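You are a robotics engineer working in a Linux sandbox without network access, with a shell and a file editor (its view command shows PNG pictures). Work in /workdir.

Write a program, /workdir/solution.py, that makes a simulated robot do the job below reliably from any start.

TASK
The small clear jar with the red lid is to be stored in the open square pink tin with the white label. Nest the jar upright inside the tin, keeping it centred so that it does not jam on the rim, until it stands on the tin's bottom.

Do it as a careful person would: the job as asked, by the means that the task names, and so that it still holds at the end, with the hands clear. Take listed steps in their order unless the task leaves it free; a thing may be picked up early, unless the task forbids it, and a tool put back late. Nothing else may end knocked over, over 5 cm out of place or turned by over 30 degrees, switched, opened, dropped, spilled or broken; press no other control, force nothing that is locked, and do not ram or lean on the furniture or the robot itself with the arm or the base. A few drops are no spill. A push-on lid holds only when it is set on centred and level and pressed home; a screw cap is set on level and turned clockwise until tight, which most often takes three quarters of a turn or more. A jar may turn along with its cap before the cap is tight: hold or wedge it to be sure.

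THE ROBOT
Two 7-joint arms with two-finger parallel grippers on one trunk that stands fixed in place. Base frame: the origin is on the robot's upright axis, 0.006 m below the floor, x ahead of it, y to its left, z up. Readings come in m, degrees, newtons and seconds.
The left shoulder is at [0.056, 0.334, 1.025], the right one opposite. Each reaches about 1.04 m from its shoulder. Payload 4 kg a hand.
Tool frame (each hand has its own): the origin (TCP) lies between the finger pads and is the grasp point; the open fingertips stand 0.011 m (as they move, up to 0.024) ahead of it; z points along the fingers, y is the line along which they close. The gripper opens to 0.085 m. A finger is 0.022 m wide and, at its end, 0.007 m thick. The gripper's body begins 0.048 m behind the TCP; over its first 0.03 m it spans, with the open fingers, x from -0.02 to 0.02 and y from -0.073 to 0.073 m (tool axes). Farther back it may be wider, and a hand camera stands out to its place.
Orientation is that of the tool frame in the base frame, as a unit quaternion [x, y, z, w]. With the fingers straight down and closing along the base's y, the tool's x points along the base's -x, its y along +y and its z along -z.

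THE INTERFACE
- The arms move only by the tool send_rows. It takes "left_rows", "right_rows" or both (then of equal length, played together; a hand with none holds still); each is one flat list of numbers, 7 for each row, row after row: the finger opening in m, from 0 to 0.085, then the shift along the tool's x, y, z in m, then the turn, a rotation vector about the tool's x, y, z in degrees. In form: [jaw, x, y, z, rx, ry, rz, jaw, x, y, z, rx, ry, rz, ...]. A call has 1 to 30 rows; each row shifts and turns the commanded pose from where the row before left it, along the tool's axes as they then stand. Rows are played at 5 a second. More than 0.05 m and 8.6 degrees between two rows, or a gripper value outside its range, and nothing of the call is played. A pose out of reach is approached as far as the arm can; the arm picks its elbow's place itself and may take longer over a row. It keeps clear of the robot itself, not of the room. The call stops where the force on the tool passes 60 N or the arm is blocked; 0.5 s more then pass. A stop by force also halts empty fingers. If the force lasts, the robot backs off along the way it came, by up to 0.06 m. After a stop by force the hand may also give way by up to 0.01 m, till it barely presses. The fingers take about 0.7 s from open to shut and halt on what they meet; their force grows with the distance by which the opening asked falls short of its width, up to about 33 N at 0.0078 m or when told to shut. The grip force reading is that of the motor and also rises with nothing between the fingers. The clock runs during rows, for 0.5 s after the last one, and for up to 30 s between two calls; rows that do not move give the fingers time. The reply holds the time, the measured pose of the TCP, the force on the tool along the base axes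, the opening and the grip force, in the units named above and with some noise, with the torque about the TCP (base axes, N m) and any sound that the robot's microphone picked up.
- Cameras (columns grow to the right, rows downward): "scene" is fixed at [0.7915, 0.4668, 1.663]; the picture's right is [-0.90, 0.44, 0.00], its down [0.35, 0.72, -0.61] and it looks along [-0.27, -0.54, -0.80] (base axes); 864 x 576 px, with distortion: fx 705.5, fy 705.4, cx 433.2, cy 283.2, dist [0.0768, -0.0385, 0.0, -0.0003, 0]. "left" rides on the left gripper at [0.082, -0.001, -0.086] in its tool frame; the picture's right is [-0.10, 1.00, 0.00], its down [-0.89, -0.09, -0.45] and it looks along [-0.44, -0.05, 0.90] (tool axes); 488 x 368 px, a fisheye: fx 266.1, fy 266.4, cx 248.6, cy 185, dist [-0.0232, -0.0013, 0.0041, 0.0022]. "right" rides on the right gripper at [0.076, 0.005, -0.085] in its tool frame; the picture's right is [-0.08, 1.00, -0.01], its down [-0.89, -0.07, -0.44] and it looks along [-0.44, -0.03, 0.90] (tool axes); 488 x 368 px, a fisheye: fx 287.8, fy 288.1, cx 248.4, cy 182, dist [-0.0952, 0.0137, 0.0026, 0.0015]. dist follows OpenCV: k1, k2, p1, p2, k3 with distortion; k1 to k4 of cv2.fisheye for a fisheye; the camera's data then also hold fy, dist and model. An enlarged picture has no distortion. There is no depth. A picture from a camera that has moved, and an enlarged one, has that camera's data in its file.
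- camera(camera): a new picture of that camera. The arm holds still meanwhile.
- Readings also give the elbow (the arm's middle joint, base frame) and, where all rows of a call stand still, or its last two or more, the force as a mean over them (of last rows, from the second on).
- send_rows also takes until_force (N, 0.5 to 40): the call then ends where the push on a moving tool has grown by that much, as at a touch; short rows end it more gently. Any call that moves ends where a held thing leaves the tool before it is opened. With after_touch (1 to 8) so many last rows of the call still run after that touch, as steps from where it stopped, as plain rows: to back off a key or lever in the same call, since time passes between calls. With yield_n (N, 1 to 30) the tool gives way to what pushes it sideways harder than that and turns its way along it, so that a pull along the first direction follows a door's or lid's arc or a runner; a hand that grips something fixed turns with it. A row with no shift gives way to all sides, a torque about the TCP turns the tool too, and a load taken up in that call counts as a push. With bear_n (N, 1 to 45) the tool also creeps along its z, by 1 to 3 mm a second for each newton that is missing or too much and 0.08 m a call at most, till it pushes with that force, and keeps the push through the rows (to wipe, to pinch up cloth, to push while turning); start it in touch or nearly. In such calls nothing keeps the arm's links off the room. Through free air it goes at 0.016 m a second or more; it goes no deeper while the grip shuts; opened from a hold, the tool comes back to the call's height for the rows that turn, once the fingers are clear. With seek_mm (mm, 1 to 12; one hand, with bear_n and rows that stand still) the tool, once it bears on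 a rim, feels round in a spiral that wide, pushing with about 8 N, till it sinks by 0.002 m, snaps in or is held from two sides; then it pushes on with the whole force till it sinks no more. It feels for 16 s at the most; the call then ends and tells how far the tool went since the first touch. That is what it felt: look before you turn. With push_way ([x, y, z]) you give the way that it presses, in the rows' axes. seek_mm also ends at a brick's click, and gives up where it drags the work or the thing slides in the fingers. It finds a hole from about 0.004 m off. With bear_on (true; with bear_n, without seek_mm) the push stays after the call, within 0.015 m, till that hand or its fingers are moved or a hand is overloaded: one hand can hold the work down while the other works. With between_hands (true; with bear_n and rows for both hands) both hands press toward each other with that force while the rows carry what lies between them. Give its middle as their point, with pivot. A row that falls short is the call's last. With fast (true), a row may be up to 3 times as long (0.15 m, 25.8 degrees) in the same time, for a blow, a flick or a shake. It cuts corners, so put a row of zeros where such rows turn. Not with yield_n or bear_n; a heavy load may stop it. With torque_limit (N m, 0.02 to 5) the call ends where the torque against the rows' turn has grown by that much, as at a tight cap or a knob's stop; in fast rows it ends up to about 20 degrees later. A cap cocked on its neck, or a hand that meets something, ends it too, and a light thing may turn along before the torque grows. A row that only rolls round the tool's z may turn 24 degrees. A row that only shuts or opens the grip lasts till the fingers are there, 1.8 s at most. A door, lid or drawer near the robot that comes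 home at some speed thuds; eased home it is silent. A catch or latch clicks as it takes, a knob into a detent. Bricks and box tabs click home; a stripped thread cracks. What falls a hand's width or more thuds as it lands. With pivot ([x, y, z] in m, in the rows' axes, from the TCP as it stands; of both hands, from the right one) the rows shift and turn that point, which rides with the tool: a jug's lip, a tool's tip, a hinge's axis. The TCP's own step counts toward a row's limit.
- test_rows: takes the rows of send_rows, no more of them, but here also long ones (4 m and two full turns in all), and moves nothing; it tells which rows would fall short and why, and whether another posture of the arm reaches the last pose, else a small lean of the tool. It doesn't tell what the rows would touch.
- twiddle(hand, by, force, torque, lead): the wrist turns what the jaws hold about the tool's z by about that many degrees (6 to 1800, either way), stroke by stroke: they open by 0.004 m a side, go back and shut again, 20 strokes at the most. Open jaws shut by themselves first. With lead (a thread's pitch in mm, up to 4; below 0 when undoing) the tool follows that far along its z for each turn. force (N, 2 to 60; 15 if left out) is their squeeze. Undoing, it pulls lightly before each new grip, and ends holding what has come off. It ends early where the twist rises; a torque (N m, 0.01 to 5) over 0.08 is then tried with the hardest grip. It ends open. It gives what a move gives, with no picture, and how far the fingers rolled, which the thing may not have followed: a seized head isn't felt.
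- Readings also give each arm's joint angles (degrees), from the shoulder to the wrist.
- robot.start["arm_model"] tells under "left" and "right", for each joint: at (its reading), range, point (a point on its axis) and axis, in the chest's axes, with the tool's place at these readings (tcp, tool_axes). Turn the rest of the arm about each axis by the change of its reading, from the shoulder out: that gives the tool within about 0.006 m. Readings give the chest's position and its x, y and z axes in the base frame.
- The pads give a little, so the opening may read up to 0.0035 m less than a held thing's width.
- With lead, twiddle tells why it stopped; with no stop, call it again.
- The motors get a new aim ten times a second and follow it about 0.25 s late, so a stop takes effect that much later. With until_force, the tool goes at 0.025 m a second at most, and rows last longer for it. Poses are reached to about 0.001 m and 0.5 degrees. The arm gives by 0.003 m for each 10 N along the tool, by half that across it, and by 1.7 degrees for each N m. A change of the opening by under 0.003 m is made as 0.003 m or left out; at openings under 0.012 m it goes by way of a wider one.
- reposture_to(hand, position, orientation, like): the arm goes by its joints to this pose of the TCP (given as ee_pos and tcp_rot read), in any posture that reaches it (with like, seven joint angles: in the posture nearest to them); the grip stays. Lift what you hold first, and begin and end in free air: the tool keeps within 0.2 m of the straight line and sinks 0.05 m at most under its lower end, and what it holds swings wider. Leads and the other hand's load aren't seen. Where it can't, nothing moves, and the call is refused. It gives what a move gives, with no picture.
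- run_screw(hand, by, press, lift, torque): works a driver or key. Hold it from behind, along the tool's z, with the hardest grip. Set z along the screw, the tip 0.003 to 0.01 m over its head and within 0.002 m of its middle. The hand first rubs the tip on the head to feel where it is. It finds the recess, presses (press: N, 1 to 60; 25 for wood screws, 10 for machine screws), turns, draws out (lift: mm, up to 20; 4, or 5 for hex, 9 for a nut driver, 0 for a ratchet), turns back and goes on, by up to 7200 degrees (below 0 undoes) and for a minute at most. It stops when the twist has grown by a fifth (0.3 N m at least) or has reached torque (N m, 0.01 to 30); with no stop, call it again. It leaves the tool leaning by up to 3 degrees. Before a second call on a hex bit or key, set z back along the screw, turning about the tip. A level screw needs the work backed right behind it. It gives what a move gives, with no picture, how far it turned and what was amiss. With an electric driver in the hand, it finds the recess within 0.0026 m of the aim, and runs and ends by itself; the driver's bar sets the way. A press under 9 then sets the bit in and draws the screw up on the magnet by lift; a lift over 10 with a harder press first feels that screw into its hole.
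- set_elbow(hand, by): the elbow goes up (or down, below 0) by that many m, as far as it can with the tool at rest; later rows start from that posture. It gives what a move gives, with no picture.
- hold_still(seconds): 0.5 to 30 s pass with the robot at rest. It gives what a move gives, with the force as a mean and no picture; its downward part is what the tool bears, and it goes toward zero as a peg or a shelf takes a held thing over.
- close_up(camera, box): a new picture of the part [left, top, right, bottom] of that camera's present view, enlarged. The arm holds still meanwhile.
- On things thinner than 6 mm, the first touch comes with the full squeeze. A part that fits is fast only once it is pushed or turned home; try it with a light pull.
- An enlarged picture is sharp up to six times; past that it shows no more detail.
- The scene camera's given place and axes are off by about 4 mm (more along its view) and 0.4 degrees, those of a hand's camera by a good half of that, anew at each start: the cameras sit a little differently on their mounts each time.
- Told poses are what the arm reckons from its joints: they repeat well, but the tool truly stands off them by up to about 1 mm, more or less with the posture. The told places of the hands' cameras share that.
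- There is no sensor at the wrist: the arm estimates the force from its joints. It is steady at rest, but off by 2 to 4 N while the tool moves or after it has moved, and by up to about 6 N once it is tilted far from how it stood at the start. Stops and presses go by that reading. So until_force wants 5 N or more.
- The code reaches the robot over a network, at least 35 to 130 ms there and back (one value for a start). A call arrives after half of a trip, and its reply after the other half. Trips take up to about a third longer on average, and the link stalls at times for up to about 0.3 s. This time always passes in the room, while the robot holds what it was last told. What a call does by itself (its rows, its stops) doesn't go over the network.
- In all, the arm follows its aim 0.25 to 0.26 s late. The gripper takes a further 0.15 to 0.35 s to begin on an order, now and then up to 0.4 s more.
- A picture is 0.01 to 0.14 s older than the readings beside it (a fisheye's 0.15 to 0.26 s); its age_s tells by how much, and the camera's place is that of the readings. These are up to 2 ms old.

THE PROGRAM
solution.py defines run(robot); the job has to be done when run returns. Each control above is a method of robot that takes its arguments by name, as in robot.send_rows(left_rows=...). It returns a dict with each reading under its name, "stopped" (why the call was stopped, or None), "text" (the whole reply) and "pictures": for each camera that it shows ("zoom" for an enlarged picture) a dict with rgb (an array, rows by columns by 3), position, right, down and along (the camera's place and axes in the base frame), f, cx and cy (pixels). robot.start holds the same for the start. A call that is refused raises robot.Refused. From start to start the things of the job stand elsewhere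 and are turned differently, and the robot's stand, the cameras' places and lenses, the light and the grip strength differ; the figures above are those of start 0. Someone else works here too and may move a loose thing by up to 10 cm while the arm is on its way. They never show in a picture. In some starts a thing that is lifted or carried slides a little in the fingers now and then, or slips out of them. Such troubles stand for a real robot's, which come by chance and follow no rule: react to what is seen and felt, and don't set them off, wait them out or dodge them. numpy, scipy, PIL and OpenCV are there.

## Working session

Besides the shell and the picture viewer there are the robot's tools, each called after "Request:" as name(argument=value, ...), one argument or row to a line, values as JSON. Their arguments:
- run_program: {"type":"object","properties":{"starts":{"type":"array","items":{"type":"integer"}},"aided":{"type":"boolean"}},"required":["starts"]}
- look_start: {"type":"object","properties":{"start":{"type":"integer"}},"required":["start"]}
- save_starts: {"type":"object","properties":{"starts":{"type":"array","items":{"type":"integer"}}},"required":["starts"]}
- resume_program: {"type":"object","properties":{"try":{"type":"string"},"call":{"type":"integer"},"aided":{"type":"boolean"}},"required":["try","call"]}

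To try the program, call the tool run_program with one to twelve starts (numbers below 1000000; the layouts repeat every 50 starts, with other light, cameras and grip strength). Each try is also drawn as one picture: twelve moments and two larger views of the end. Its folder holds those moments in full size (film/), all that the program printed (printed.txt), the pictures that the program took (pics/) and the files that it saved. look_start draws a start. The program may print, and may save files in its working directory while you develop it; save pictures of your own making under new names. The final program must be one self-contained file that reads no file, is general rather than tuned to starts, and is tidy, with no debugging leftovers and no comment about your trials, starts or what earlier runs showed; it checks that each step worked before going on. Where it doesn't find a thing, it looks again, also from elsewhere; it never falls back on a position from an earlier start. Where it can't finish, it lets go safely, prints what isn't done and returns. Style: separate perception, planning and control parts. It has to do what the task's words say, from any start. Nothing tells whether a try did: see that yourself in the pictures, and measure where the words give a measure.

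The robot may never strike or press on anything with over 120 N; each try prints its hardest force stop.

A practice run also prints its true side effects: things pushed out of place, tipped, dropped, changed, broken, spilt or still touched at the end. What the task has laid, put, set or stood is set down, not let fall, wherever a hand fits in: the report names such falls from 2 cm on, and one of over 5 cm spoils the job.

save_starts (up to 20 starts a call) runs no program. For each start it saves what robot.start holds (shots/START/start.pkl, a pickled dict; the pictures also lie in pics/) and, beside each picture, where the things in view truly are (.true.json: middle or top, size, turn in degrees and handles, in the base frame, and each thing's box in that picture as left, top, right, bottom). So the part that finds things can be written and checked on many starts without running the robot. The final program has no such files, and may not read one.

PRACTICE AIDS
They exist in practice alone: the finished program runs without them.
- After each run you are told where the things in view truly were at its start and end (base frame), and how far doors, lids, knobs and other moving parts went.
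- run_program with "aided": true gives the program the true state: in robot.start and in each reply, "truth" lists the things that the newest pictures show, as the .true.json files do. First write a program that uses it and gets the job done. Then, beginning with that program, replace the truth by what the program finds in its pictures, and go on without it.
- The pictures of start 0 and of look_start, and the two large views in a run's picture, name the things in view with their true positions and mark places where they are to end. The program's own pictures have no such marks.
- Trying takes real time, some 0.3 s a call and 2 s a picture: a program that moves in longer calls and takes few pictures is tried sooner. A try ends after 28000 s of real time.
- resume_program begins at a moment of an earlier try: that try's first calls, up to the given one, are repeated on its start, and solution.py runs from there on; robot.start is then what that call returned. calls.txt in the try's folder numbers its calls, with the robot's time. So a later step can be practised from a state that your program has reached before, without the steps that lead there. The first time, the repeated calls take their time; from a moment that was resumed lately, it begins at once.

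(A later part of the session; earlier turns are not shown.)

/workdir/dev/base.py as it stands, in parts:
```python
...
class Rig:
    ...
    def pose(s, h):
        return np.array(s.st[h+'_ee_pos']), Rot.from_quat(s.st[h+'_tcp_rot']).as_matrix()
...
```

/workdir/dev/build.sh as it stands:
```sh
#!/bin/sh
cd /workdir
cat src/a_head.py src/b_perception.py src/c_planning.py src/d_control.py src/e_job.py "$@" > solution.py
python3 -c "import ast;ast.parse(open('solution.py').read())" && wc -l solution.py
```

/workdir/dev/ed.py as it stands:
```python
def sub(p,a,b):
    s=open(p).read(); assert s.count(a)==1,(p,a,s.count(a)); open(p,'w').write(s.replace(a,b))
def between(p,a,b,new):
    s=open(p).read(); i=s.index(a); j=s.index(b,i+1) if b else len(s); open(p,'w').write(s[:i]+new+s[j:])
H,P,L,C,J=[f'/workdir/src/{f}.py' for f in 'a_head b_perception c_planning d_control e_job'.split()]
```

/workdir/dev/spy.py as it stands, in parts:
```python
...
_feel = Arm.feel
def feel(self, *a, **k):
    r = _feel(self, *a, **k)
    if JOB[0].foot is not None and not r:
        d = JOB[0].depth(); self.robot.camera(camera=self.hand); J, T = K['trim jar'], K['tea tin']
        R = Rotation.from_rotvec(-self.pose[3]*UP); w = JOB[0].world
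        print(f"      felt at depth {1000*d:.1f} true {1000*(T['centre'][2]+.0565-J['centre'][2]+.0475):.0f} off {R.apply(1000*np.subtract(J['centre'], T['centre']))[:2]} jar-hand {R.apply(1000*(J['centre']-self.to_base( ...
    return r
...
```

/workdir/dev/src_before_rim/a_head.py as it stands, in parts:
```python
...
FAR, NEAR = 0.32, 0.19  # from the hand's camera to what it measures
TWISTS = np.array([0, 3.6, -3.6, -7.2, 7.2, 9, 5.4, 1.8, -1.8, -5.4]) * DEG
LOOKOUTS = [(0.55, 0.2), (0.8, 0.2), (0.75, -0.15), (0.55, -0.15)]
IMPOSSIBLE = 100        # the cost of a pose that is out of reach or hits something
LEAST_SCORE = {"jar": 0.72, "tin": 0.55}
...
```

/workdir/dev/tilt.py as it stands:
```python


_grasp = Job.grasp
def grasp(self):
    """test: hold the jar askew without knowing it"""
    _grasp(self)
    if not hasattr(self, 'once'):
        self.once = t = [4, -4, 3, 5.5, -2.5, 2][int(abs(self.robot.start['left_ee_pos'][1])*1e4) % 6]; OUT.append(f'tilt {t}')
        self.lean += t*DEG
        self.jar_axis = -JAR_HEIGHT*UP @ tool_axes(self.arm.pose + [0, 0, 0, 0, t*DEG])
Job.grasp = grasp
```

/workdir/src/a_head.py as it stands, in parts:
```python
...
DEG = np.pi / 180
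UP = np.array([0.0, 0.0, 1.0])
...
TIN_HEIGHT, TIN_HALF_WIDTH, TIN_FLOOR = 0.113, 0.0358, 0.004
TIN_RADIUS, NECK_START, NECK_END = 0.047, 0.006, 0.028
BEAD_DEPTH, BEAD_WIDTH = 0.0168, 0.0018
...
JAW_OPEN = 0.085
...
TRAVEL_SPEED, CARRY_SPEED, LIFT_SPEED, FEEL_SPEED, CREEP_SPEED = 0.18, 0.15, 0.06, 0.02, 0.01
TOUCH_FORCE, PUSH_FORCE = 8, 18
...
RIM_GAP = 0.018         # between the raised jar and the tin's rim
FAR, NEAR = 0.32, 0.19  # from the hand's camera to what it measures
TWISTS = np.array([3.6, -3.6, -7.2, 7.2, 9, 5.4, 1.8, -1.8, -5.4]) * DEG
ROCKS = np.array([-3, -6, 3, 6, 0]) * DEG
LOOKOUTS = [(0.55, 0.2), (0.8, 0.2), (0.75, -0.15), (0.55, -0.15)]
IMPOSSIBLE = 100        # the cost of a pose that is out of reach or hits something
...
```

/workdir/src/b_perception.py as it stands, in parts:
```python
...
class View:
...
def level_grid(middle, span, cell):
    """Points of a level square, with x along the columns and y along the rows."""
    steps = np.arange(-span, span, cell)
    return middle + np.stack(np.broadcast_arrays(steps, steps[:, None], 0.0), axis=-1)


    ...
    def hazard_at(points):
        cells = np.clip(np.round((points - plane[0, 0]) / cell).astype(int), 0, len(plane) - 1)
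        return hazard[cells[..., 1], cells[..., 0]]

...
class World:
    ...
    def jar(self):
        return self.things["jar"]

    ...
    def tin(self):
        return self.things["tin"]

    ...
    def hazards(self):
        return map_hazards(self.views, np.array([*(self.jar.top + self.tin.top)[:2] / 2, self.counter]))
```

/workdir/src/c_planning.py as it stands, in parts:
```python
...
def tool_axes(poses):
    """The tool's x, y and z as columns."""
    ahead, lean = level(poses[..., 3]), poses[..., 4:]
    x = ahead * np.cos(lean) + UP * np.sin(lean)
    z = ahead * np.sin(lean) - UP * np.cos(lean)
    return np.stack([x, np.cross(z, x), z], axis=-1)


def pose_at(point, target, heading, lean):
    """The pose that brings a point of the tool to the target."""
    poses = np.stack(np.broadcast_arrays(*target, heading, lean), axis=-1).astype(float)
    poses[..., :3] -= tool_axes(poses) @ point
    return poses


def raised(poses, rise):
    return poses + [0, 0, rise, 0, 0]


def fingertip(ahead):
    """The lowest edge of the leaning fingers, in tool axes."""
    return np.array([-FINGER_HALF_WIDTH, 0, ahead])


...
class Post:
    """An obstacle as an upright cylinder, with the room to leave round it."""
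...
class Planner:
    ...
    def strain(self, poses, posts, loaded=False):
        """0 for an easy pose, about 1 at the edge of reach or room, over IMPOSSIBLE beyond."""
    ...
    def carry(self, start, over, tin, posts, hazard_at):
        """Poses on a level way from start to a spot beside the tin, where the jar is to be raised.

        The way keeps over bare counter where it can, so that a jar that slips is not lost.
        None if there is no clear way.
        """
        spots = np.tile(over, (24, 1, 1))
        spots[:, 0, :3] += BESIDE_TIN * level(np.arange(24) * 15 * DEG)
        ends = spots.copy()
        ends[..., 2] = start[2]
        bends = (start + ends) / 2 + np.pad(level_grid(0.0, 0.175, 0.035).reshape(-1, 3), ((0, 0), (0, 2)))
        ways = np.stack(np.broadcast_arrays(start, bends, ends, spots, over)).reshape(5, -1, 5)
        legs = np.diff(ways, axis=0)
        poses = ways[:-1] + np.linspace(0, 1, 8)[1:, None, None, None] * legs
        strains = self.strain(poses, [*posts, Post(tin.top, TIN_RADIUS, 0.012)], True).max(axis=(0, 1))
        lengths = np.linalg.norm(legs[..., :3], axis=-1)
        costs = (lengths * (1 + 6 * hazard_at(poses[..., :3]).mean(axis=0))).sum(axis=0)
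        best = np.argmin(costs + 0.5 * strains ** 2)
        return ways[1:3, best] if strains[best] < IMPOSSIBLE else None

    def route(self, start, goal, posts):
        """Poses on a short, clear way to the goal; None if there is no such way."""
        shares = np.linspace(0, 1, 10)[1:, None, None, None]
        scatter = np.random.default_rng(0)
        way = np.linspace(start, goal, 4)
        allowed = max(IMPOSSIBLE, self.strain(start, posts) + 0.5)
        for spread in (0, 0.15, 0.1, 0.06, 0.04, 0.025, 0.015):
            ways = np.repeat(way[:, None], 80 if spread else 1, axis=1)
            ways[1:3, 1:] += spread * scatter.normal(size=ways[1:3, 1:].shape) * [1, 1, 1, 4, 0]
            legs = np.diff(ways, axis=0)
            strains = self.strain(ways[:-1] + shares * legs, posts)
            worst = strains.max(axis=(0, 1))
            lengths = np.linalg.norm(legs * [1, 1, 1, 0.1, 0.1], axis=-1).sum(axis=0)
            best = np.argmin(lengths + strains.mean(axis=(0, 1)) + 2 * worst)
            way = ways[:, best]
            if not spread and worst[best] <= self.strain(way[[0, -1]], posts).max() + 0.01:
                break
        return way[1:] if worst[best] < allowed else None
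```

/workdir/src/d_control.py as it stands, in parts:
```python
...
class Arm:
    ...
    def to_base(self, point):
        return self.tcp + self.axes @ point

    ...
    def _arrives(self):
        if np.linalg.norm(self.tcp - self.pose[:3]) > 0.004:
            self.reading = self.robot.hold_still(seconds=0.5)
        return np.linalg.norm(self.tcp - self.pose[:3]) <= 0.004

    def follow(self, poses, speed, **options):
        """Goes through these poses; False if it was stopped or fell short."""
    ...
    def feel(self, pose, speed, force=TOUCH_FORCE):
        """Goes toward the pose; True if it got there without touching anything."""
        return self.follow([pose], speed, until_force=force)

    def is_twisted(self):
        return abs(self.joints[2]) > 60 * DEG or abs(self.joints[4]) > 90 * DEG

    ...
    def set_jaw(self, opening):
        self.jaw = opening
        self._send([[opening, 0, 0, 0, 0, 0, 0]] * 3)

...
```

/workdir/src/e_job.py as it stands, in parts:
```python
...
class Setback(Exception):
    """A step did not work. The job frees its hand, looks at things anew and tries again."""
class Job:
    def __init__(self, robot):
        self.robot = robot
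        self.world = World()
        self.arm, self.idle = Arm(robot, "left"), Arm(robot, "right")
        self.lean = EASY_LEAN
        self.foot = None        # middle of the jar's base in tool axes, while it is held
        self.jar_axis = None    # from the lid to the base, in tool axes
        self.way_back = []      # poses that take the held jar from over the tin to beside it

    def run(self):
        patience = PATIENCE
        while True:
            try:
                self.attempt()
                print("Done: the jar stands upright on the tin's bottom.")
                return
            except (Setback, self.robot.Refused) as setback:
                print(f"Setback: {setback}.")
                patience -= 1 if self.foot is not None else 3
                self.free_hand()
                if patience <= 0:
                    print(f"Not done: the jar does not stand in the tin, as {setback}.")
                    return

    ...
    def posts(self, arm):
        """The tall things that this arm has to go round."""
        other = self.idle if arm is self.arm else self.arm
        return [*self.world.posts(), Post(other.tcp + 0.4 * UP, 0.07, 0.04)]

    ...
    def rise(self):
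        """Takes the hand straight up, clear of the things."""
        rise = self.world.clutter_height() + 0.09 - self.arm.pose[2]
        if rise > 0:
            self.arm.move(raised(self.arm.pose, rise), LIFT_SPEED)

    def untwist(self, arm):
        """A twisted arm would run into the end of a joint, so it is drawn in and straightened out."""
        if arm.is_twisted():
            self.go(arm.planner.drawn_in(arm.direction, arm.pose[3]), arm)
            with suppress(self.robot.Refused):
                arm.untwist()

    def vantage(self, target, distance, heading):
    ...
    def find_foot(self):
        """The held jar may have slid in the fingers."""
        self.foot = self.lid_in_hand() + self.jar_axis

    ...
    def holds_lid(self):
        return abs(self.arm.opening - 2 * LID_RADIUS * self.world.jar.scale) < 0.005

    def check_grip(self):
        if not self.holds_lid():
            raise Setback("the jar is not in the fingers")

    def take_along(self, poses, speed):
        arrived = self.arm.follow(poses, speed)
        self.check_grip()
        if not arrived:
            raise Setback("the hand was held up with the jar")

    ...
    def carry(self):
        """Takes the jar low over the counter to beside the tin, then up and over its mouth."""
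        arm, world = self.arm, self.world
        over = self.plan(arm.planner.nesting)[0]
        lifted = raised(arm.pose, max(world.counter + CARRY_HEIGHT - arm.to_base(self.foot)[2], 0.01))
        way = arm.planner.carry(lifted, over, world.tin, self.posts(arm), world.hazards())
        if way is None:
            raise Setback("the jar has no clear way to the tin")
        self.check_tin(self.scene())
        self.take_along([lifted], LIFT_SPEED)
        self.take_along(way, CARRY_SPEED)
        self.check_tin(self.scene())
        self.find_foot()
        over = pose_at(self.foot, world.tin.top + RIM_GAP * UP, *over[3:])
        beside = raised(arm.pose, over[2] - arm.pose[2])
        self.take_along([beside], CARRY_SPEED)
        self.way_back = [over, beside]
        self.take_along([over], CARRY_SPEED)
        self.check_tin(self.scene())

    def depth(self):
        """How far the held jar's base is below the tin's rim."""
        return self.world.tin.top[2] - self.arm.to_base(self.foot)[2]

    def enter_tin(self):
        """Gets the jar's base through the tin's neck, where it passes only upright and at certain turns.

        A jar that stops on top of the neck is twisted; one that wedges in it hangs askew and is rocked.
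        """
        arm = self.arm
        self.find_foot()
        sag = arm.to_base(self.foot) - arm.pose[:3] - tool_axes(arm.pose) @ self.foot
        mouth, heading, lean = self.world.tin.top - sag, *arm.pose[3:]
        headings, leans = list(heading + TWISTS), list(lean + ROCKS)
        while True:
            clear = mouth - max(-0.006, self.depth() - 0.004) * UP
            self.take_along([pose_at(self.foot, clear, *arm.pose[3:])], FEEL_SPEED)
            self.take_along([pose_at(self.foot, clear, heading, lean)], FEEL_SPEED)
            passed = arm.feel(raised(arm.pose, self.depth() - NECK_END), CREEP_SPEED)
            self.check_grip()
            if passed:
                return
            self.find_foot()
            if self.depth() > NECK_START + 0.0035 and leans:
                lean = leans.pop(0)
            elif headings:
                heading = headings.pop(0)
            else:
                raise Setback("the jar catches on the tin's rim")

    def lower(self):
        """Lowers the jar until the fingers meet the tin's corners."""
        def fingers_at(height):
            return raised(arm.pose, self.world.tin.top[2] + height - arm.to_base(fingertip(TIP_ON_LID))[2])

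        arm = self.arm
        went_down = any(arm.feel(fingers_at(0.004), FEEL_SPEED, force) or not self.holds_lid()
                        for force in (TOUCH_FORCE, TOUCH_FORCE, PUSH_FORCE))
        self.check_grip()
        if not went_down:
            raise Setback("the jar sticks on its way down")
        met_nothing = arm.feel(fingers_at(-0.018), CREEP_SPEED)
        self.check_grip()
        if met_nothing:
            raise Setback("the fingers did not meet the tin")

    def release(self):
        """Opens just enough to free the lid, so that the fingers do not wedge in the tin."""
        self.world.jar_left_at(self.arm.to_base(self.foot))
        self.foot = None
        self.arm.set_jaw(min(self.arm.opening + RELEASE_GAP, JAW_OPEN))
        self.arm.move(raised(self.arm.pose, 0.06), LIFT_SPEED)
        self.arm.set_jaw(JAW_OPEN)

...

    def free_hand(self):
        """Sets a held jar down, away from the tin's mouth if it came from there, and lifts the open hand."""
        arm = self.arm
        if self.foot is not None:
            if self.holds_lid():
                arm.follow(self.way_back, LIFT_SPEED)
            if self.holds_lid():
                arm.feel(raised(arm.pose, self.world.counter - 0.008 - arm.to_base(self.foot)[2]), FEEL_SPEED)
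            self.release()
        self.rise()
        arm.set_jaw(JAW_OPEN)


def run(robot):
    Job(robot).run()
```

```bash
cd /workdir && for d in runs/018_* runs/019_* runs/020_* runs/021_start23; do [ -f $d/trace.txt ] || continue; echo "== $d: $(grep "lid_in_hand\|felt at\|grasp $\|Setback" $d/trace.txt | sed 's/.*lid_in_hand off \(\[[^]]*\]\).*/\1/; s/.*felt at.*tilt \([0-9]*\) .*/T\1/; s/.* grasp $/G/; s/Setback.*/SB/' | tr -s ' ' | tr '\n' ' ' | cut -c1-420)"; done
```

```text
== runs/018_start60: 
== runs/018_start65: 
== runs/018_start67: 
== runs/018_start69: 
== runs/018_start70: 
== runs/018_start71: 
== runs/018_start72: 
== runs/018_start73: 
== runs/018_start74: 
== runs/018_start76: 
== runs/018_start77: 
== runs/018_start78: 
== runs/019_start10: [0.2 1.2 1.3] G [ 0.5 -0.3 0.9] [ 0.7 -0.3 0.3]  felt at depth 3.5  felt at depth 3.6  felt at depth 80.8 
== runs/019_start15: [-0.8 0.4 0.7] G [-0.1 0.2 -0.6] [-0.2 0.3 -0.3]  felt at depth 7.6  felt at depth 6.1  felt at depth 6.0  felt at depth 6.0  felt at depth 5.9  felt at depth 6.2  felt at depth 6.7  felt at depth 82.7 
== runs/019_start17: SB [ 0.3 -0.2 0.3] G [-0.2 0.2 -0.3] [-0.3 -0.3 -0.1]  felt at depth 5.0  felt at depth 79.8 
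== runs/019_start19: [ 0.4 0.4 -0.3] G [ 0.5 0.2 -0. ] SB  felt at depth 113.0 [-0.4 0.2 0.8] G [-0.5 -0.1 -0.3] [-0.8 0. 2.6]  felt at depth 5.0  felt at depth 5.2  felt at depth 1.4  felt at depth 2.7  felt at depth 1.2  felt at depth 1.2  felt at depth 1.3  felt at depth 1.4  felt at depth 1.1  felt at depth 1.3 SB  felt at depth 103.0 [0.2 0.1 0.8] G SB [ 0.4 -0.3 0. ] G [ 0.5 -0.4 -0.3] [-2.2 -0.2 1.3]  felt at depth 6.4  felt at de
== runs/019_start21: [-0.1 -1.6 -0.1] G [-0.9 0.4 1.6] [-2.1 0.6 3. ]  felt at depth 6.3  felt at depth 6.9  felt at depth 6.5  felt at depth 6.6  felt at depth 19.1  felt at depth 83.1 
== runs/019_start22: [-0.1 -1. 1.5] G [-0.1 0.2 -0.4] [-0.2 0.2 2.8]  felt at depth 4.2  felt at depth 4.0  felt at depth 4.0  felt at depth 82.3 
== runs/019_start23: [-0.5 -0.1 1. ] G [-0.1 0.2 -0.2] [-0.3 -0. -0.2]  felt at depth 82.8 
== runs/019_start26: [-0.5 -0.5 0.1] G SB [-0.8 -0.3 2.4] G [0.2 0.1 4.8] [-0.3 0.2 4.7]  felt at depth 4.7  felt at depth 4.8  felt at depth 4.6  felt at depth 85.6 
== runs/019_start27: [-0.7 1.2 0.4] G [-1.4 0.1 0.2] [-1.5 -0.3 0.2]  felt at depth 5.0  felt at depth 81.6 
== runs/019_start28: [-0.1 0.1 0.2] G SB SB [1.3 2.1 1. ] G [-0.3 0.2 0.1] [-2. 0.5 1.1]  felt at depth 5.4  felt at depth 5.6  felt at depth 5.6  felt at depth 81.6 
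== runs/019_start70: [1.9 0.7 0.3] G [-0. -0.3 0.4] [-0.4 -0.7 0.5]  felt at depth 5.1  felt at depth 81.6 
== runs/019_start77: [-0.1 -0.5 0.4] G [ 0.5 0.1 -0.3] [-0.5 0.5 -0.1]  felt at depth 5.9  felt at depth 82.6 
== runs/020_start19: [-0.3 -0.1 -0.5] G [0. 0. 0.4] [-0.2 -0.2 0.4] T0 
== runs/020_start21: [ 0.2 -1.4 0.6] G [ 0.9 0.3 -1.1] [ 1.1 0.6 -1. ] T0 
== runs/020_start25: [ 0.1 -0.2 -0.5] G [-0.2 -0.4 1. ] [-0.1 -0.2 0.6] T0 
== runs/020_start26: [-0.3 0.1 -0.1] G SB [-0.1 0.3 0.6] G SB [-0.3 1.2 2.2] G SB T0 [-0.2 -0.3 -0.7] G SB [0. 0.5 0.5] G [-0.1 0.1 -0.1] [-0.1 -0.1 -0.1] T0 T0 T0 T0 
== runs/020_start28: [-0.6 0. 0.7] G [-0.1 0.4 -0.3] [ 0. 0.2 -0.4] T0 T0 T0 T0 
== runs/020_start53: [-0. 0.3 0.9] G [-0.2 0.2 -0.4] [ 0.1 0.4 -0.2] T1 T0 
== runs/020_start55: [ 0.6 0.5 -0.5] G [-0.2 -0. 0.8] [-0.3 -0. 0.9] T0 T0 T0 T0 
== runs/020_start56: [ 1.7 2.2 -0.6] G SB T0 [ 0.1 -0.2 0.6] G [ 0. 0.6 -0.7] [0.5 0.1 5.3] T1 T0 T1 T1 T0 T0 
== runs/020_start68: [ 1.2 -0.6 -1.3] G [0.1 0.2 0.2] [0.1 0.1 0.2] T0 T0 T0 
== runs/020_start69: [ 0.1 -0.8 -0.2] G [ 0.3 0.1 -0.5] [ 0.1 0.1 -0.4] T0 T0 T0 
== runs/020_start71: [-0.1 -0. 0.8] G [-6. 0.4 2.7] [-7.2 0.4 5.7] T4 T4 T4 T4 T6 T6 T6 T6 T6 T5 SB T4 [ 1.3 -0.1 -0.3] G SB SB [ 0. 0.3 -1.2] G SB [-0. 0.1 -0.6] G [0.2 0.3 0. ] [-1.5 0.4 1.1] T3 T3 T3 T3 T3 T3 T3 T3 T3 T3 SB T3 [-0.4 -0.6 0.1] G [ 0.2 -0. 0.4] [0.1 0.3 0.1] T0 T0 T0 T0 
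== runs/020_start78: SB [ 0.2 -0.6 -0.1] G [-0.1 0.2 -0. ] [-0.2 0.3 -0.2] T0 
== runs/021_start23: [-0.5 0. 0.8] G SB [ 0.5 -0.3 -0.7] G SB [-0.1 -0.9 2.1] G [-0.1 0.3 -0.1] [ 0.2 0. -0.4] T1 [-0.7 0.3 1.2] T1 [-0.4 0.2 1.3] T1 [-0.7 0.2 1.7] T1 [-0.5 0.3 1.8] T0 
```

```bash
cd /workdir && grep -n "" runs/021_start7/trace.txt | sed -n '58,110p' | cut -c1-260
```

```text
58:Setback: the jar catches on the tin's rim.
59:   t=125.3 F=[-0.3, 1.1, -0.7] o=0.0568 stopped in row 5 (left hand): force
60:      felt at depth 111.2 true 111 off [  18.7 -103.7] jar-hand [ 3.7 -0.4] tin-est [0.  0.6] tilt 4 0 relyaw 0 tinyaw 171.0 head -54.0 lean 45.7
61:t=130.5 release 
62:t=136.4 survey jar err [0.1 3.1 0.1] s=0.9983 tilt 0 tin err [-1.   5.2 -0.5] s=1.0028 yaw -3.0 flask [85.  22.4] [0.846, 0.204, 1.034]
63:      re-aim, tracking error [-2.1  0.8 -4.2] q=[ 27.9 -12.8  66.6  83.5  11.9 101.6 -14.3]
64:      re-aim, tracking error [ 1.3 -0.5 -0.5] q=[-50.9  -2.    4.5  81.3   0.5 100.7   0.1]
65:t=149.3 untwist left [-50.9  -2.    4.5  81.3   0.5 100.7   0.1] 55
66:t=150.5 untwist right [-16.7  -3.6  35.7  82.3   2.1 100.6  -2.5] -55
67:t=150.5 choose_arm right lean 42 park 55
68:t=157.3 fit tin err [-0.1 -1.1 -0.6] s=1.0028 yaw 0.3
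69:      re-aim, tracking error [ 2.7 -3.3  1. ] q=[ 11.5  46.4 -21.2  67.5   9.5  26.8   9.7]
70:Setback: the hand was held up on its way.
71:t=166.2 survey jar err [0.1 3.2 0.1] s=0.9983 tilt 0 tin err [-0.6 -0.1 -0.6] s=1.0028 yaw 3.0 flask [84.2 20.8] [0.846, 0.204, 1.034]
72:t=168.0 untwist right [ 11.6  44.9 -21.6  64.9   9.   30.9   9.7] 37
73:t=168.0 choose_arm right lean 42 park 55
74:t=170.4 fit tin err [-0.1 -0.8 -0.7] s=1.0028 yaw 0.4
75:t=173.9 fit tin err [-0.1 -0.8 -0.6] s=1.0028 yaw 0.4
76:t=173.9 measure tin err [-0.2 -0.8 -0.4] s=1.0017 yaw 0.4 cam 0.83 [-2.1  0.5  0.4]
77:t=177.8 fit jar err [-0.  -0.7  0.1] s=0.9983 tilt 0
78:t=181.4 fit jar err [ 0.  -1.3 -0.1] s=0.9983 tilt 0
79:t=181.4 measure jar err [ 0.  -1.2 -0.2] s=0.9988 tilt 0 cam 0.83 [-2.1  0.5  0.4]
80:   t=185.2 F=[2.1, 1.1, 1.7] o=0.0852 stopped in row 6 (right hand): force
81:Setback: the fingers did not get round the lid.
82:t=191.2 survey jar err [-0.4  4.  -0.1] s=0.9988 tilt 0 tin err [-0.7  4.7 -0.4] s=1.0017 yaw -3.0 flask [84.2 21.6] [0.846, 0.204, 1.034]
83:t=192.8 untwist right [20.4 38.3 -7.  74.7 10.2 25.3 -7.2] 25
84:t=192.8 choose_arm right lean 42 park 55
85:t=195.2 fit tin err [-0.4 -0.9 -0.2] s=1.0017 yaw 0.3
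86:t=198.8 fit tin err [-0.1 -0.8 -0.4] s=1.0017 yaw 0.5
87:t=198.8 measure tin err [-0.1 -0.8 -0.6] s=1.0031 yaw 0.5 cam 0.83 [-2.1  0.5  0.4]
88:t=203.2 fit jar err [-0.1 -0.8  0. ] s=0.9988 tilt 0
89:t=207.4 fit jar err [-0.3 -0.8 -0.1] s=0.9988 tilt 0
90:t=207.4 measure jar err [-0.3 -0.8 -0.1] s=0.9989 tilt 0 cam 0.83 [-2.1  0.5  0.4]
91:t=212.4 fit jar err [-0.1 -1.  -0.3] s=0.9989 tilt 0
92:t=212.4 lid_in_hand off [ 0.  -0.4 -0.6] lean 42 o=0.0852 g=0.0 q=[26.4, 43.6, -2.6, 86.5, 11.6, 8.4, -10.0]
93:t=215.3 grasp 
94:t=220.3 fit jar err [ 1.1 -1.8 -1.1] s=0.9989 tilt 1
95:t=220.3 lid_in_hand off [0.2 0.6 1. ] lean 42 o=0.0572 g=36.9 q=[6.1, 46.6, -23.1, 74.3, 11.7, 21.3, 9.7]
96:t=223.4 carry 
97:t=224.9 fit jar err [ 0.3 -0.8 -1.6] s=0.9989 tilt 1
98:t=224.9 lid_in_hand off [0.2 0.3 0.9] lean 42 o=0.0572 g=35.9 q=[18.3, 54.6, -19.9, 39.7, 12.2, 46.0, 6.1]
99:t=231.4 enter_tin depth 28.2 offdiag 0
100:   t=237.2 F=[1.9, 2.1, 0.0] o=0.0572 stopped in row 11 (right hand): force
101:      felt at depth 82.4 true 82 off [0. 0.] jar-hand [-0.1  0.8] tin-est [-0.9  0.4] tilt 1 0 relyaw 9 tinyaw 169.0 head 35.5 lean 41.8
102:t=237.2 lower depth 82.2 FALL 26
103:t=243.8 release 
104:t=246.9 fit jar err [-0.1 -1.2 -0.4] s=0.9989 tilt 0
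105:t=246.9 fit tin err [-0.2 -1.2 -0.6] s=1.0031 yaw 0.6
106:t=246.9 seat over nested -0.3
107:Done: the jar stands upright on the tin's bottom.
```

```bash
cd /workdir && ls runs/021_start17/*.png runs/021_start17/ | head -20; grep -n "sponge\|Setback\|release\|felt at depth 111" runs/021_start17/trace.txt | cut -c1-220
```

```text
runs/021_start17/film.png
runs/021_start17/map0048.png
runs/021_start17/map0166.png

runs/021_start17/:
calls.txt
film
film.png
log.pkl
map0048.png
map0166.png
pics
printed.txt
solution.py
trace.txt
62:Setback: the jar catches on the tin's rim.
63:   ** t=124.7 sponge moved [37. 36. -2.] since t=122.8
65:      felt at depth 111.4 true 112 off [79.7 72.9] jar-hand [-2.9  1. ] tin-est [-5.9  1.1] tilt 4 0 relyaw 10 tinyaw -178.0 head 46.5 lean 39.7
66:t=130.2 release 
96:t=204.8 release 
```

View /workdir/runs/021_start17/map0048.png

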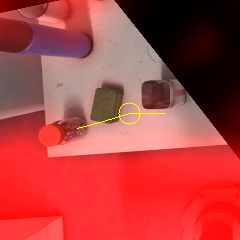

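View /workdir/runs/021_start17/film.png

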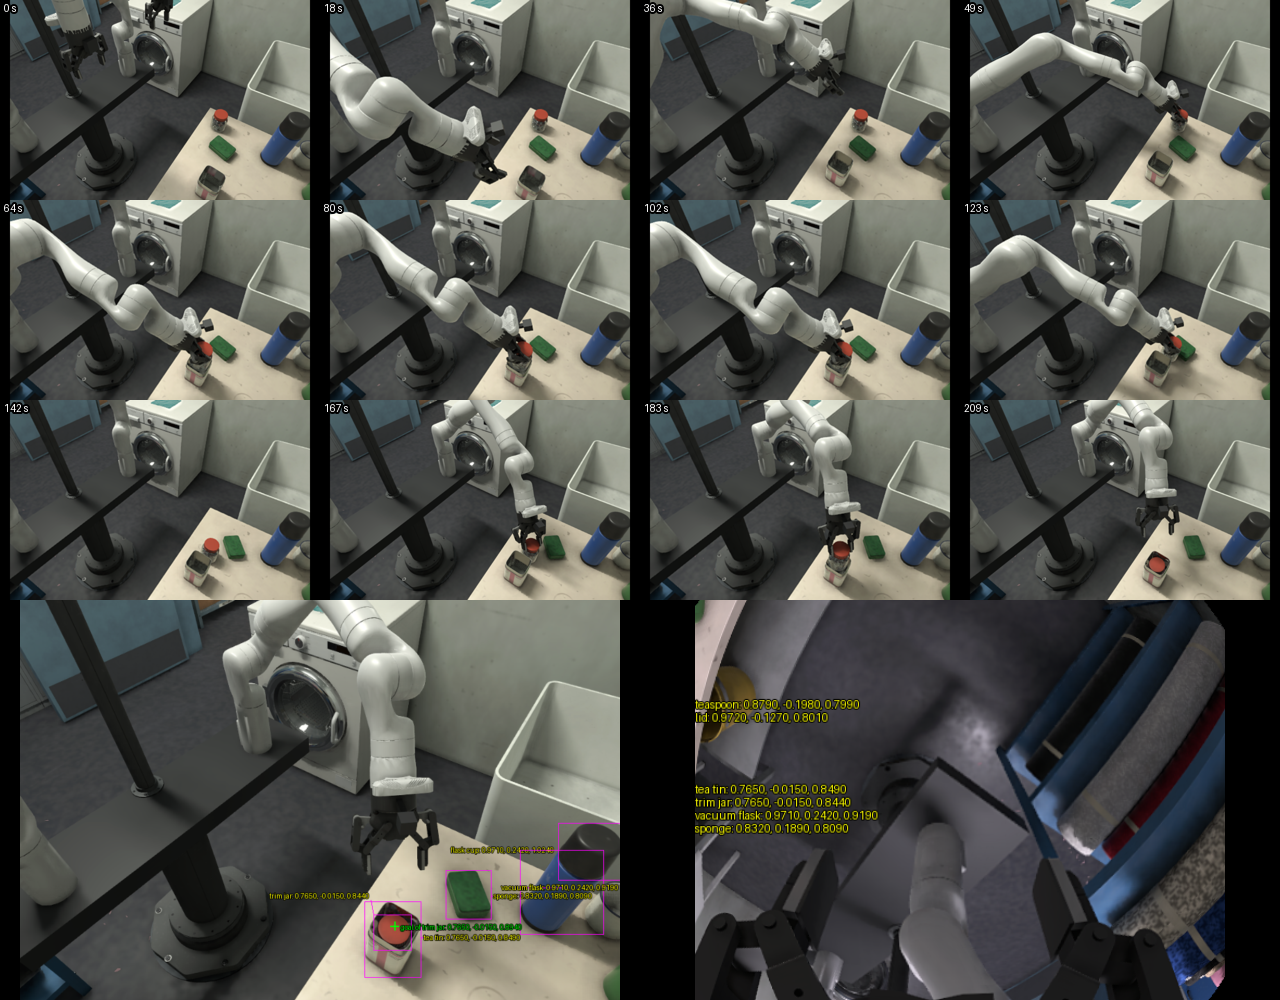

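```bash
cd /workdir && cp -r src src_before_rest && cd dev && cat > /tmp/e1.py <<'EOF'
from ed import *
sub(H, "TWISTS = np.array([3.6, -3.6, -7.2, 7.2, 9, 5.4, 1.8, -1.8, -5.4]) * DEG\nROCKS = np.array([-3, -6, 3, 6, 0]) * DEG\n",
 "TWISTS = np.array([0, 3.6, -3.6, -7.2, 7.2, 9, 5.4, 1.8, -1.8, -5.4]) * DEG\nROCK, ROCKS = -2.5 * DEG, 6\n")
sub(H, "TIN_RADIUS, NECK_START, NECK_END = 0.047, 0.006, 0.028", "TIN_RADIUS, NECK_START, NECK_END = 0.047, 0.0095, 0.028")
sub(L, '''    def route(self, start, goal, posts):''', '''    def resting(self, start, drop, tin, posts, hazard_at):
        """A pose level with start, over bare counter that lies this far under the jar."""
        ends = start + level_shifts(0.2, 0.02)
        poses = np.stack([*np.linspace(start, ends, 6)[1:], raised(ends, -drop)])
        strains = self.strain(poses, [*posts, Post(tin.top, TIN_RADIUS, 0.025)], True).sum(axis=0)
        return ends[np.argmin(np.linalg.norm(ends - start, axis=-1) + 3 * hazard_at(ends[:, :3]) + strains)]

    def route(self, start, goal, posts):''')
sub(L, "np.pad(level_grid(0.0, 0.175, 0.035).reshape(-1, 3), ((0, 0), (0, 2)))", "level_shifts(0.175, 0.035)")
sub(L, '''def fingertip(ahead):''', '''def level_shifts(span, cell):
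    return np.pad(level_grid(0.0, span, cell).reshape(-1, 3), ((0, 0), (0, 2)))


def fingertip(ahead):''')
sub(J, "        self.way_back = []      # poses that take the held jar from over the tin to beside it\n",
       "        self.aloft = False      # the held jar hangs free, neither standing nor down in the tin\n")
sub(J, "        self.way_back = []\n        self.check_grip()", "        self.aloft = False\n        self.check_grip()")
sub(J, "        self.take_along([lifted], LIFT_SPEED)\n", "        self.take_along([lifted], LIFT_SPEED)\n        self.aloft = True\n")
sub(J, '''        beside = raised(arm.pose, over[2] - arm.pose[2])
        self.take_along([beside], CARRY_SPEED)
        self.way_back = [over, beside]
''', '''        self.take_along([raised(arm.pose, over[2] - arm.pose[2])], CARRY_SPEED)
''')
between(J, "    def enter_tin(self):", "    def lower(self):", '''    def enter_tin(self):
        """Gets the jar's base through the tin's neck, where it passes only upright and at certain turns."""
        arm = self.arm
        self.find_foot()
        sag = arm.to_base(self.foot) - arm.pose[:3] - tool_axes(arm.pose) @ self.foot
        mouth, heading, lean = self.world.tin.top - sag, *arm.pose[3:]
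        for twist in TWISTS:
            passes = partial(self.passes_neck, mouth, heading + twist)
            if passes(lean) or (not self.aloft and self.rock(passes, lean)):
                return
        raise Setback("the jar catches on the tin's rim")

    def passes_neck(self, mouth, heading, lean):
        """Eases the jar off what it touches, turns it like this and feels down into the mouth."""
        arm = self.arm
        clear = mouth - max(-0.006, self.depth() - 0.004) * UP
        self.take_along([pose_at(self.foot, clear, *arm.pose[3:])], FEEL_SPEED)
        self.take_along([pose_at(self.foot, clear, heading, lean)], FEEL_SPEED)
        passed = arm.feel(raised(arm.pose, self.depth() - NECK_END), CREEP_SPEED)
        self.check_grip()
        if not passed:
            self.find_foot()
        self.aloft = self.depth() < NECK_START
        return passed

    def rock(self, passes, lean):
        """A jar that wedges in the neck hangs askew. It is leant the way that lets it deeper."""
        step = ROCK
        for _ in range(ROCKS):
            before, lean = self.depth(), lean + step
            if passes(lean):
                return True
            if self.depth() < before:
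                step = -step
        return False

''')
between(J, "    def free_hand(self):", "\n\ndef run(robot):", '''    def free_hand(self):
        """Sets a held jar down, on bare counter if it hangs free, and lifts the open hand."""
        arm, world = self.arm, self.world
        if self.foot is not None:
            if self.holds_lid() and self.aloft:
                lifted = raised(arm.pose, RIM_GAP)
                drop = arm.to_base(self.foot)[2] + RIM_GAP - world.counter
                spot = arm.planner.resting(lifted, drop, world.tin, self.posts(arm), world.hazards())
                arm.follow([lifted, spot], LIFT_SPEED)
            if self.holds_lid():
                arm.feel(raised(arm.pose, world.counter - 0.008 - arm.to_base(self.foot)[2]), FEEL_SPEED)
            self.release()
        self.rise()
        arm.set_jaw(JAW_OPEN)
''')
sub(J, "                self.free_hand()\n", "                with suppress(self.robot.Refused):\n                    self.free_hand()\n")
EOF
python3 /tmp/e1.py 2>&1 || (cd /workdir/dev && PYTHONPATH=. python3 /tmp/e1.py); cd /workdir; grep -n "feel(" src/e_job.py; grep -h "stopped in row" runs/0{19,20,21}_*/trace.txt | wc -l
```

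```text
Traceback (most recent call last):
  File "/tmp/e1.py", line 1, in <module>
    from ed import *
ModuleNotFoundError: No module named 'ed'
220:        if not (arm.move(raised(grasp, PINCH_DEPTH + 0.005), LIFT_SPEED) and arm.feel(grasp, FEEL_SPEED)):
271:        passed = arm.feel(raised(arm.pose, self.depth() - NECK_END), CREEP_SPEED)
295:        went_down = any(arm.feel(fingers_at(0.004), FEEL_SPEED, force) or not self.holds_lid()
300:        met_nothing = arm.feel(fingers_at(-0.018), CREEP_SPEED)
327:        arm.feel(raised(over, world.nested_height() - world.jar.top[2] - 0.023), CREEP_SPEED, PUSH_FORCE)
342:                arm.feel(raised(arm.pose, world.counter - 0.008 - arm.to_base(self.foot)[2]), FEEL_SPEED)
195
```

```bash
cd /workdir/dev && cat > /tmp/e2.py <<'EOF'
from ed import *
between(C, "    def feel(self", "    def is_twisted", '''    def feel(self, pose, speed, forces=(TOUCH_FORCE, TOUCH_FORCE)):
        """Goes toward the pose; True if it got there. The force reading is rough, so each force gets a try."""
        return any(self.follow([pose], speed, until_force=force) for force in forces)

''')
sub(J, "self.depth() - NECK_END), CREEP_SPEED)", "self.depth() - NECK_END), CREEP_SPEED, [TOUCH_FORCE])")
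between(J, "        went_down = any(", "        self.check_grip()\n        if not went_down", "        went_down = arm.feel(fingers_at(0.004), FEEL_SPEED, [TOUCH_FORCE, TOUCH_FORCE, PUSH_FORCE])\n")
sub(J, "CREEP_SPEED, PUSH_FORCE)", "CREEP_SPEED, [PUSH_FORCE])")
sub(C, '''        if np.linalg.norm(self.tcp - self.pose[:3]) > 0.004:
            self.reading = self.robot.hold_still(seconds=0.5)
        return np.linalg.norm(self.tcp - self.pose[:3]) <= 0.004
''', '''        if np.linalg.norm(self.tcp - self.pose[:3]) > 0.004:
            self.reading = self.robot.hold_still(seconds=0.5)
        return np.linalg.norm(self.tcp - self.pose[:3]) < 0.006
''')
EOF
PYTHONPATH=. python3 /tmp/e2.py; cd /workdir; dev/build.sh dev/spy.py dev/tilt.py
```

```text
1285 solution.py
```

Request:
run_program(
  starts=[1,17,7,10,3,4,5,6],
  aided=true,
)

```text
start 1: the program ran to its end; ended at 90 s after 84 calls; force stops 0; side effects: none; picture: runs/022_start1/film.png
truly, at the start (base frame, m): trim jar middle [0.813, -0.038, 0.838], turned 128.0 degrees; tea tin middle [0.656, -0.146, 0.847], turned -29.0 degrees; sponge middle [0.692, 0.11, 0.807]; flask cup middle [0.862, 0.192, 1.022], turned -52.0 degrees
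truly, at the end (base frame, m): trim jar middle [0.651, -0.146, 0.842], turned 124.0 degrees; tea tin middle [0.652, -0.146, 0.847], turned -29.0 degrees; teaspoon middle [0.756, -0.235, 0.798], turned 19.0 degrees; sponge middle [0.692, 0.11, 0.807]; lid middle [0.918, -0.148, 0.799], turned 64.0 degrees; flask cup middle [0.862, 0.192, 1.022], turned -52.0 degrees; vacuum flask middle [0.862, 0.192, 0.917], turned -52.0 degrees
truly, parts that move: kettle lid turns from 0 (shut) to 82 (open) degrees: -0 at the start, -0 to -0 on the way, -0 at the end
tilt -4 | ** t=57.4 tea tin moved [-4. -1.  0.] since t=53.9 | ** t=66.9 tea tin moved [ 0. -1. -4.] since t=65.1 | Done: the jar stands upright on the tin's bottom.

start 17: the program ran to its end; ended at 164 s after 146 calls; force stops 0; side effects: none; picture: runs/022_start17/film.png
truly, at the start (base frame, m): trim jar middle [0.725, 0.254, 0.84], turned 151.0 degrees; tea tin middle [0.833, -0.033, 0.849], turned -179.0 degrees
truly, at the end (base frame, m): trim jar middle [0.829, -0.031, 0.844], turned 120.0 degrees; tea tin middle [0.829, -0.031, 0.849], turned -177.0 degrees; sponge middle [0.795, 0.154, 0.809]; flask cup middle [0.971, 0.242, 1.024], turned -53.0 degrees; lid middle [0.972, -0.127, 0.801], turned -25.0 degrees; teaspoon middle [0.879, -0.198, 0.799], turned -17.0 degrees; vacuum flask middle [0.971, 0.242, 0.919], turned -53.0 degrees; enamel mug middle [1.156, 0.194, 0.832], turned 41.0 degrees
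truly, parts that move: lunch box lid turns from 0 (shut) to 105 (open) degrees: -0 at the start, -0 to -0 on the way, -0 at the end; kettle lid turns from 0 (shut) to 82 (open) degrees: -0 at the start, -0 to -0 on the way, -0 at the end
** t=33.9 trim jar moved [62. 17.  0.] since t=31.4 | 37s lid_in_hand:the lid is not where it belongs betw | tilt -2.5 | Done: the jar stands upright on the tin's bottom.

start 7: the program ran to its end; ended at 336 s after 334 calls; force stops 0; side effects: none; picture: runs/022_start7/film.png
truly, at the start (base frame, m): trim jar middle [0.769, 0.286, 0.849], turned 172.0 degrees; tea tin middle [0.824, 0.062, 0.858], turned 170.0 degrees
truly, at the end (base frame, m): trim jar middle [0.902, 0.022, 0.853], turned 148.0 degrees; tea tin middle [0.902, 0.022, 0.858], turned 174.0 degrees
truly, parts that move: kettle lid turns from 0 (shut) to 82 (open) degrees: -0 at the start, -0 to -0 on the way, -0 at the end
** t=23.9 tea tin moved [ 74. -37.   0.] since t=19.3 | tilt 4 | 147s seat:the jar is not where it seemed to be | 165s measure:the jar is not where it seemed to be | 206s survey:no upright jar is to be seen. | 238s survey:no upright jar is to be seen. | 269s survey:no upright jar is to be seen. | 301s survey:no upright jar is to be seen. | 334s survey:no upright jar is to be seen. | Not done: the jar does not stand in the tin, as no upright jar is to b

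start 10: the program ran to its end; ended at 180 s after 183 calls; force stops 0; side effects: none; picture: runs/022_start10/film.png
truly, at the start (base frame, m): trim jar middle [0.567, 0.147, 0.838], turned -176.0 degrees; tea tin middle [0.795, -0.142, 0.847], turned 142.0 degrees; flask cup middle [0.618, 0.28, 1.023], turned 22.0 degrees; vacuum flask middle [0.618, 0.28, 0.917], turned 22.0 degrees
truly, at the end (base frame, m): trim jar middle [0.794, -0.141, 0.842], turned 133.0 degrees; tea tin middle [0.794, -0.141, 0.847], turned 142.0 degrees; teaspoon middle [0.859, -0.278, 0.798], turned 103.0 degrees; lid middle [0.885, -0.033, 0.8], turned 9.0 degrees; sponge middle [0.669, 0.033, 0.807]; kettle middle [1.169, -0.15, 0.905], turned -30.0 degrees; flask cup middle [0.618, 0.28, 1.023], turned 22.0 degrees; kettle switch middle [1.142, -0.246, 0.829], turned to 0.0 degrees (shut 0.0, open 14.0); kettle base middle [1.142, -0.135, 0.802], turned -30.0 degrees
truly, parts that move: tap spout turns from 0 (shut) to 60 (open) degrees: 0 at the start, 0 to 0 on the way, 0 at the end; kettle lid turns from 0 (shut) to 82 (open) degrees: -0 at the start, -0 to -0 on the way, -0 at the end; kettle switch turns from 0 (shut) to 14 (open) degrees: 0 at the start, 0 to 0 on the way, 0 at the end; lunch box lid turns from 0 (shut) to 105 (open) degrees: -0 at the start, -0 to -0 on the way, -0 at the end
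tilt 5.5 | 100s enter_tin:the jar catches on the tin's rim. h=109 r=1 | Done: the jar stands upright on the tin's bottom.

start 3: the program ran to its end; ended at 179 s after 169 calls; force stops 0; side effects: none; picture: runs/022_start3/film.png
truly, at the start (base frame, m): trim jar middle [0.692, 0.193, 0.85], turned -54.0 degrees; tea tin middle [0.852, 0.003, 0.859], turned -101.0 degrees; sponge middle [0.697, 0.021, 0.819]
truly, at the end (base frame, m): trim jar middle [0.851, 0.004, 0.854], turned -53.0 degrees; tea tin middle [0.851, 0.004, 0.859], turned -99.0 degrees; sponge middle [0.697, 0.021, 0.819]; lid middle [0.936, -0.221, 0.812], turned 52.0 degrees; flask cup middle [0.965, 0.213, 1.035], turned 36.0 degrees; enamel mug middle [1.075, 0.009, 0.843], turned 10.0 degrees; vacuum flask middle [0.965, 0.213, 0.929], turned 36.0 degrees; enamel mug middle [1.061, -0.173, 0.843], turned 105.0 degrees; teaspoon middle [0.702, -0.329, 0.81], turned 18.0 degrees; enamel mug middle [1.099, 0.162, 0.843], turned 9.0 degrees
tilt -4 | 44s carry:the jar is not in the fingers. h=45 r=133 | 80s carry:the jar is not in the fingers. h=45 r=198 | Done: the jar stands upright on the tin's bottom.

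start 4: the program ran to its end; ended at 116 s after 118 calls; force stops 0; side effects: none; picture: runs/022_start4/film.png
truly, at the start (base frame, m): trim jar middle [0.782, 0.067, 0.845], turned 145.0 degrees; tea tin middle [0.722, -0.214, 0.854], turned -167.0 degrees; sponge middle [0.701, -0.009, 0.813]
truly, at the end (base frame, m): trim jar middle [0.718, -0.213, 0.849], turned 95.0 degrees; tea tin middle [0.718, -0.212, 0.854], turned -166.0 degrees; teaspoon middle [0.714, -0.335, 0.804], turned -5.0 degrees; sponge middle [0.701, -0.009, 0.813]; lid middle [0.892, -0.289, 0.806], turned -35.0 degrees; enamel mug middle [0.976, -0.092, 0.837], turned 109.0 degrees; flask cup middle [0.945, 0.051, 1.029], turned 33.0 degrees; vacuum flask middle [0.945, 0.051, 0.924], turned 33.0 degrees; enamel mug middle [1.062, -0.253, 0.837], turned 150.0 degrees
truly, parts that move: kettle lid turns from 0 (shut) to 82 (open) degrees: -0 at the start, -0 to -0 on the way, -0 at the end; lunch box lid turns from 0 (shut) to 105 (open) degrees: -0 at the start, -0 to -0 on the way, -0 at the end
tilt -4 | Done: the jar stands upright on the tin's bottom.

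start 5: the program ran to its end; ended at 260 s after 252 calls; force stops 0; side effects: jar tipped; picture: runs/022_start5/film.png
truly, at the start (base frame, m): trim jar middle [0.4, 0.223, 0.849], turned 122.0 degrees; tea tin middle [0.438, -0.202, 0.858], turned 95.0 degrees; flask cup middle [0.506, 0.147, 1.034], turned -14.0 degrees; vacuum flask middle [0.506, 0.147, 0.928], turned -14.0 degrees; sponge middle [0.351, 0.061, 0.818]; lid middle [0.552, -0.19, 0.811], turned -55.0 degrees
truly, at the end (base frame, m): trim jar middle [0.474, -0.041, 0.836], turned -90.0 degrees; tea tin middle [0.438, -0.202, 0.858], turned 95.0 degrees; flask cup middle [0.522, 0.158, 1.034], turned 4.0 degrees; vacuum flask middle [0.522, 0.158, 0.928], turned 4.0 degrees; lunch box lid middle [0.447, -0.609, 0.869], turned to -0.0 degrees (shut 0.0, open 105.0); lid middle [0.552, -0.19, 0.811], turned -55.0 degrees; kettle lid middle [0.679, -0.417, 1.016], turned to -0.0 degrees (shut 0.0, open 82.0); sponge middle [0.351, 0.063, 0.818]; enamel mug middle [0.702, -0.196, 0.842], turned 141.0 degrees; lunch box middle [0.449, -0.608, 0.823], turned -56.0 degrees
truly, parts that move: kettle lid turns from 0 (shut) to 82 (open) degrees: -0 at the start, -0 to -0 on the way, -0 at the end; kettle switch turns from 0 (shut) to 14 (open) degrees: 0 at the start, 0 to 0 on the way, 0 at the end; lunch box lid turns from 0 (shut) to 105 (open) degrees: -0 at the start, -0 to -0 on the way, -0 at the end
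** t=29.5 trim jar moved [-57.  30.   0.] since t=27.1 | ** t=30.6 trim jar moved [-13.   6.   0.] since t=29.5 | tilt -2.5 | ** t=53.3 vacuum flask moved [15. 10.  1.] since t=50.7 | ** t=53.3 flask cup moved [15. 10.  0.] since t=50.7 | 53s carry:the jar is not in the fingers. h=44 r=204 | 81s measure:the jar is not where it seemed to be | 103s measure:the jar is not where it seemed to be | 135s measure:the jar is not where it seemed to be | 174s survey:no upright jar is to be seen. | 202s survey:no upright jar is to be seen. | 231s survey:no upright jar is to be seen. | 259s survey:no upright jar is to be seen. | Not done: the jar does not stand in the tin, as no upright jar is to b

start 6: the program ran to its end; ended at 243 s after 244 calls; force stops 0; side effects: none; picture: runs/022_start6/film.png
truly, at the start (base frame, m): trim jar middle [0.732, 0.268, 0.851], turned -97.0 degrees; tea tin middle [0.871, 0.015, 0.86], turned -163.0 degrees
truly, at the end (base frame, m): trim jar middle [0.87, 0.014, 0.855], turned -136.0 degrees; tea tin middle [0.871, 0.014, 0.86], turned -163.0 degrees; sponge middle [0.738, 0.129, 0.819]; flask cup middle [0.974, 0.253, 1.035], turned -3.0 degrees; vacuum flask middle [0.974, 0.253, 0.93], turned -3.0 degrees; enamel mug middle [1.066, 0.14, 0.843], turned 84.0 degrees; lid middle [0.946, -0.15, 0.812], turned -19.0 degrees; enamel mug middle [1.101, 0.263, 0.843], turned -27.0 degrees; teaspoon middle [0.832, -0.313, 0.81], turned 66.0 degrees; enamel mug middle [1.18, 0.031, 0.843], turned 74.0 degrees
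truly, parts that move: kettle lid turns from 0 (shut) to 82 (open) degrees: -0 at the start, -0 to -0 on the way, -0 at the end; kettle switch turns from 0 (shut) to 14 (open) degrees: 0 at the start, 0 to 0 on the way, 0 at the end; lunch box lid turns from 0 (shut) to 105 (open) degrees: -0 at the start, -0 to -0 on the way, -0 at the end
tilt 4 | 110s enter_tin:the jar catches on the tin's rim. h=110 r=2 | 162s carry:the jar is not in the fingers. h=46 r=155 | Done: the jar stands upright on the tin's bottom.
```

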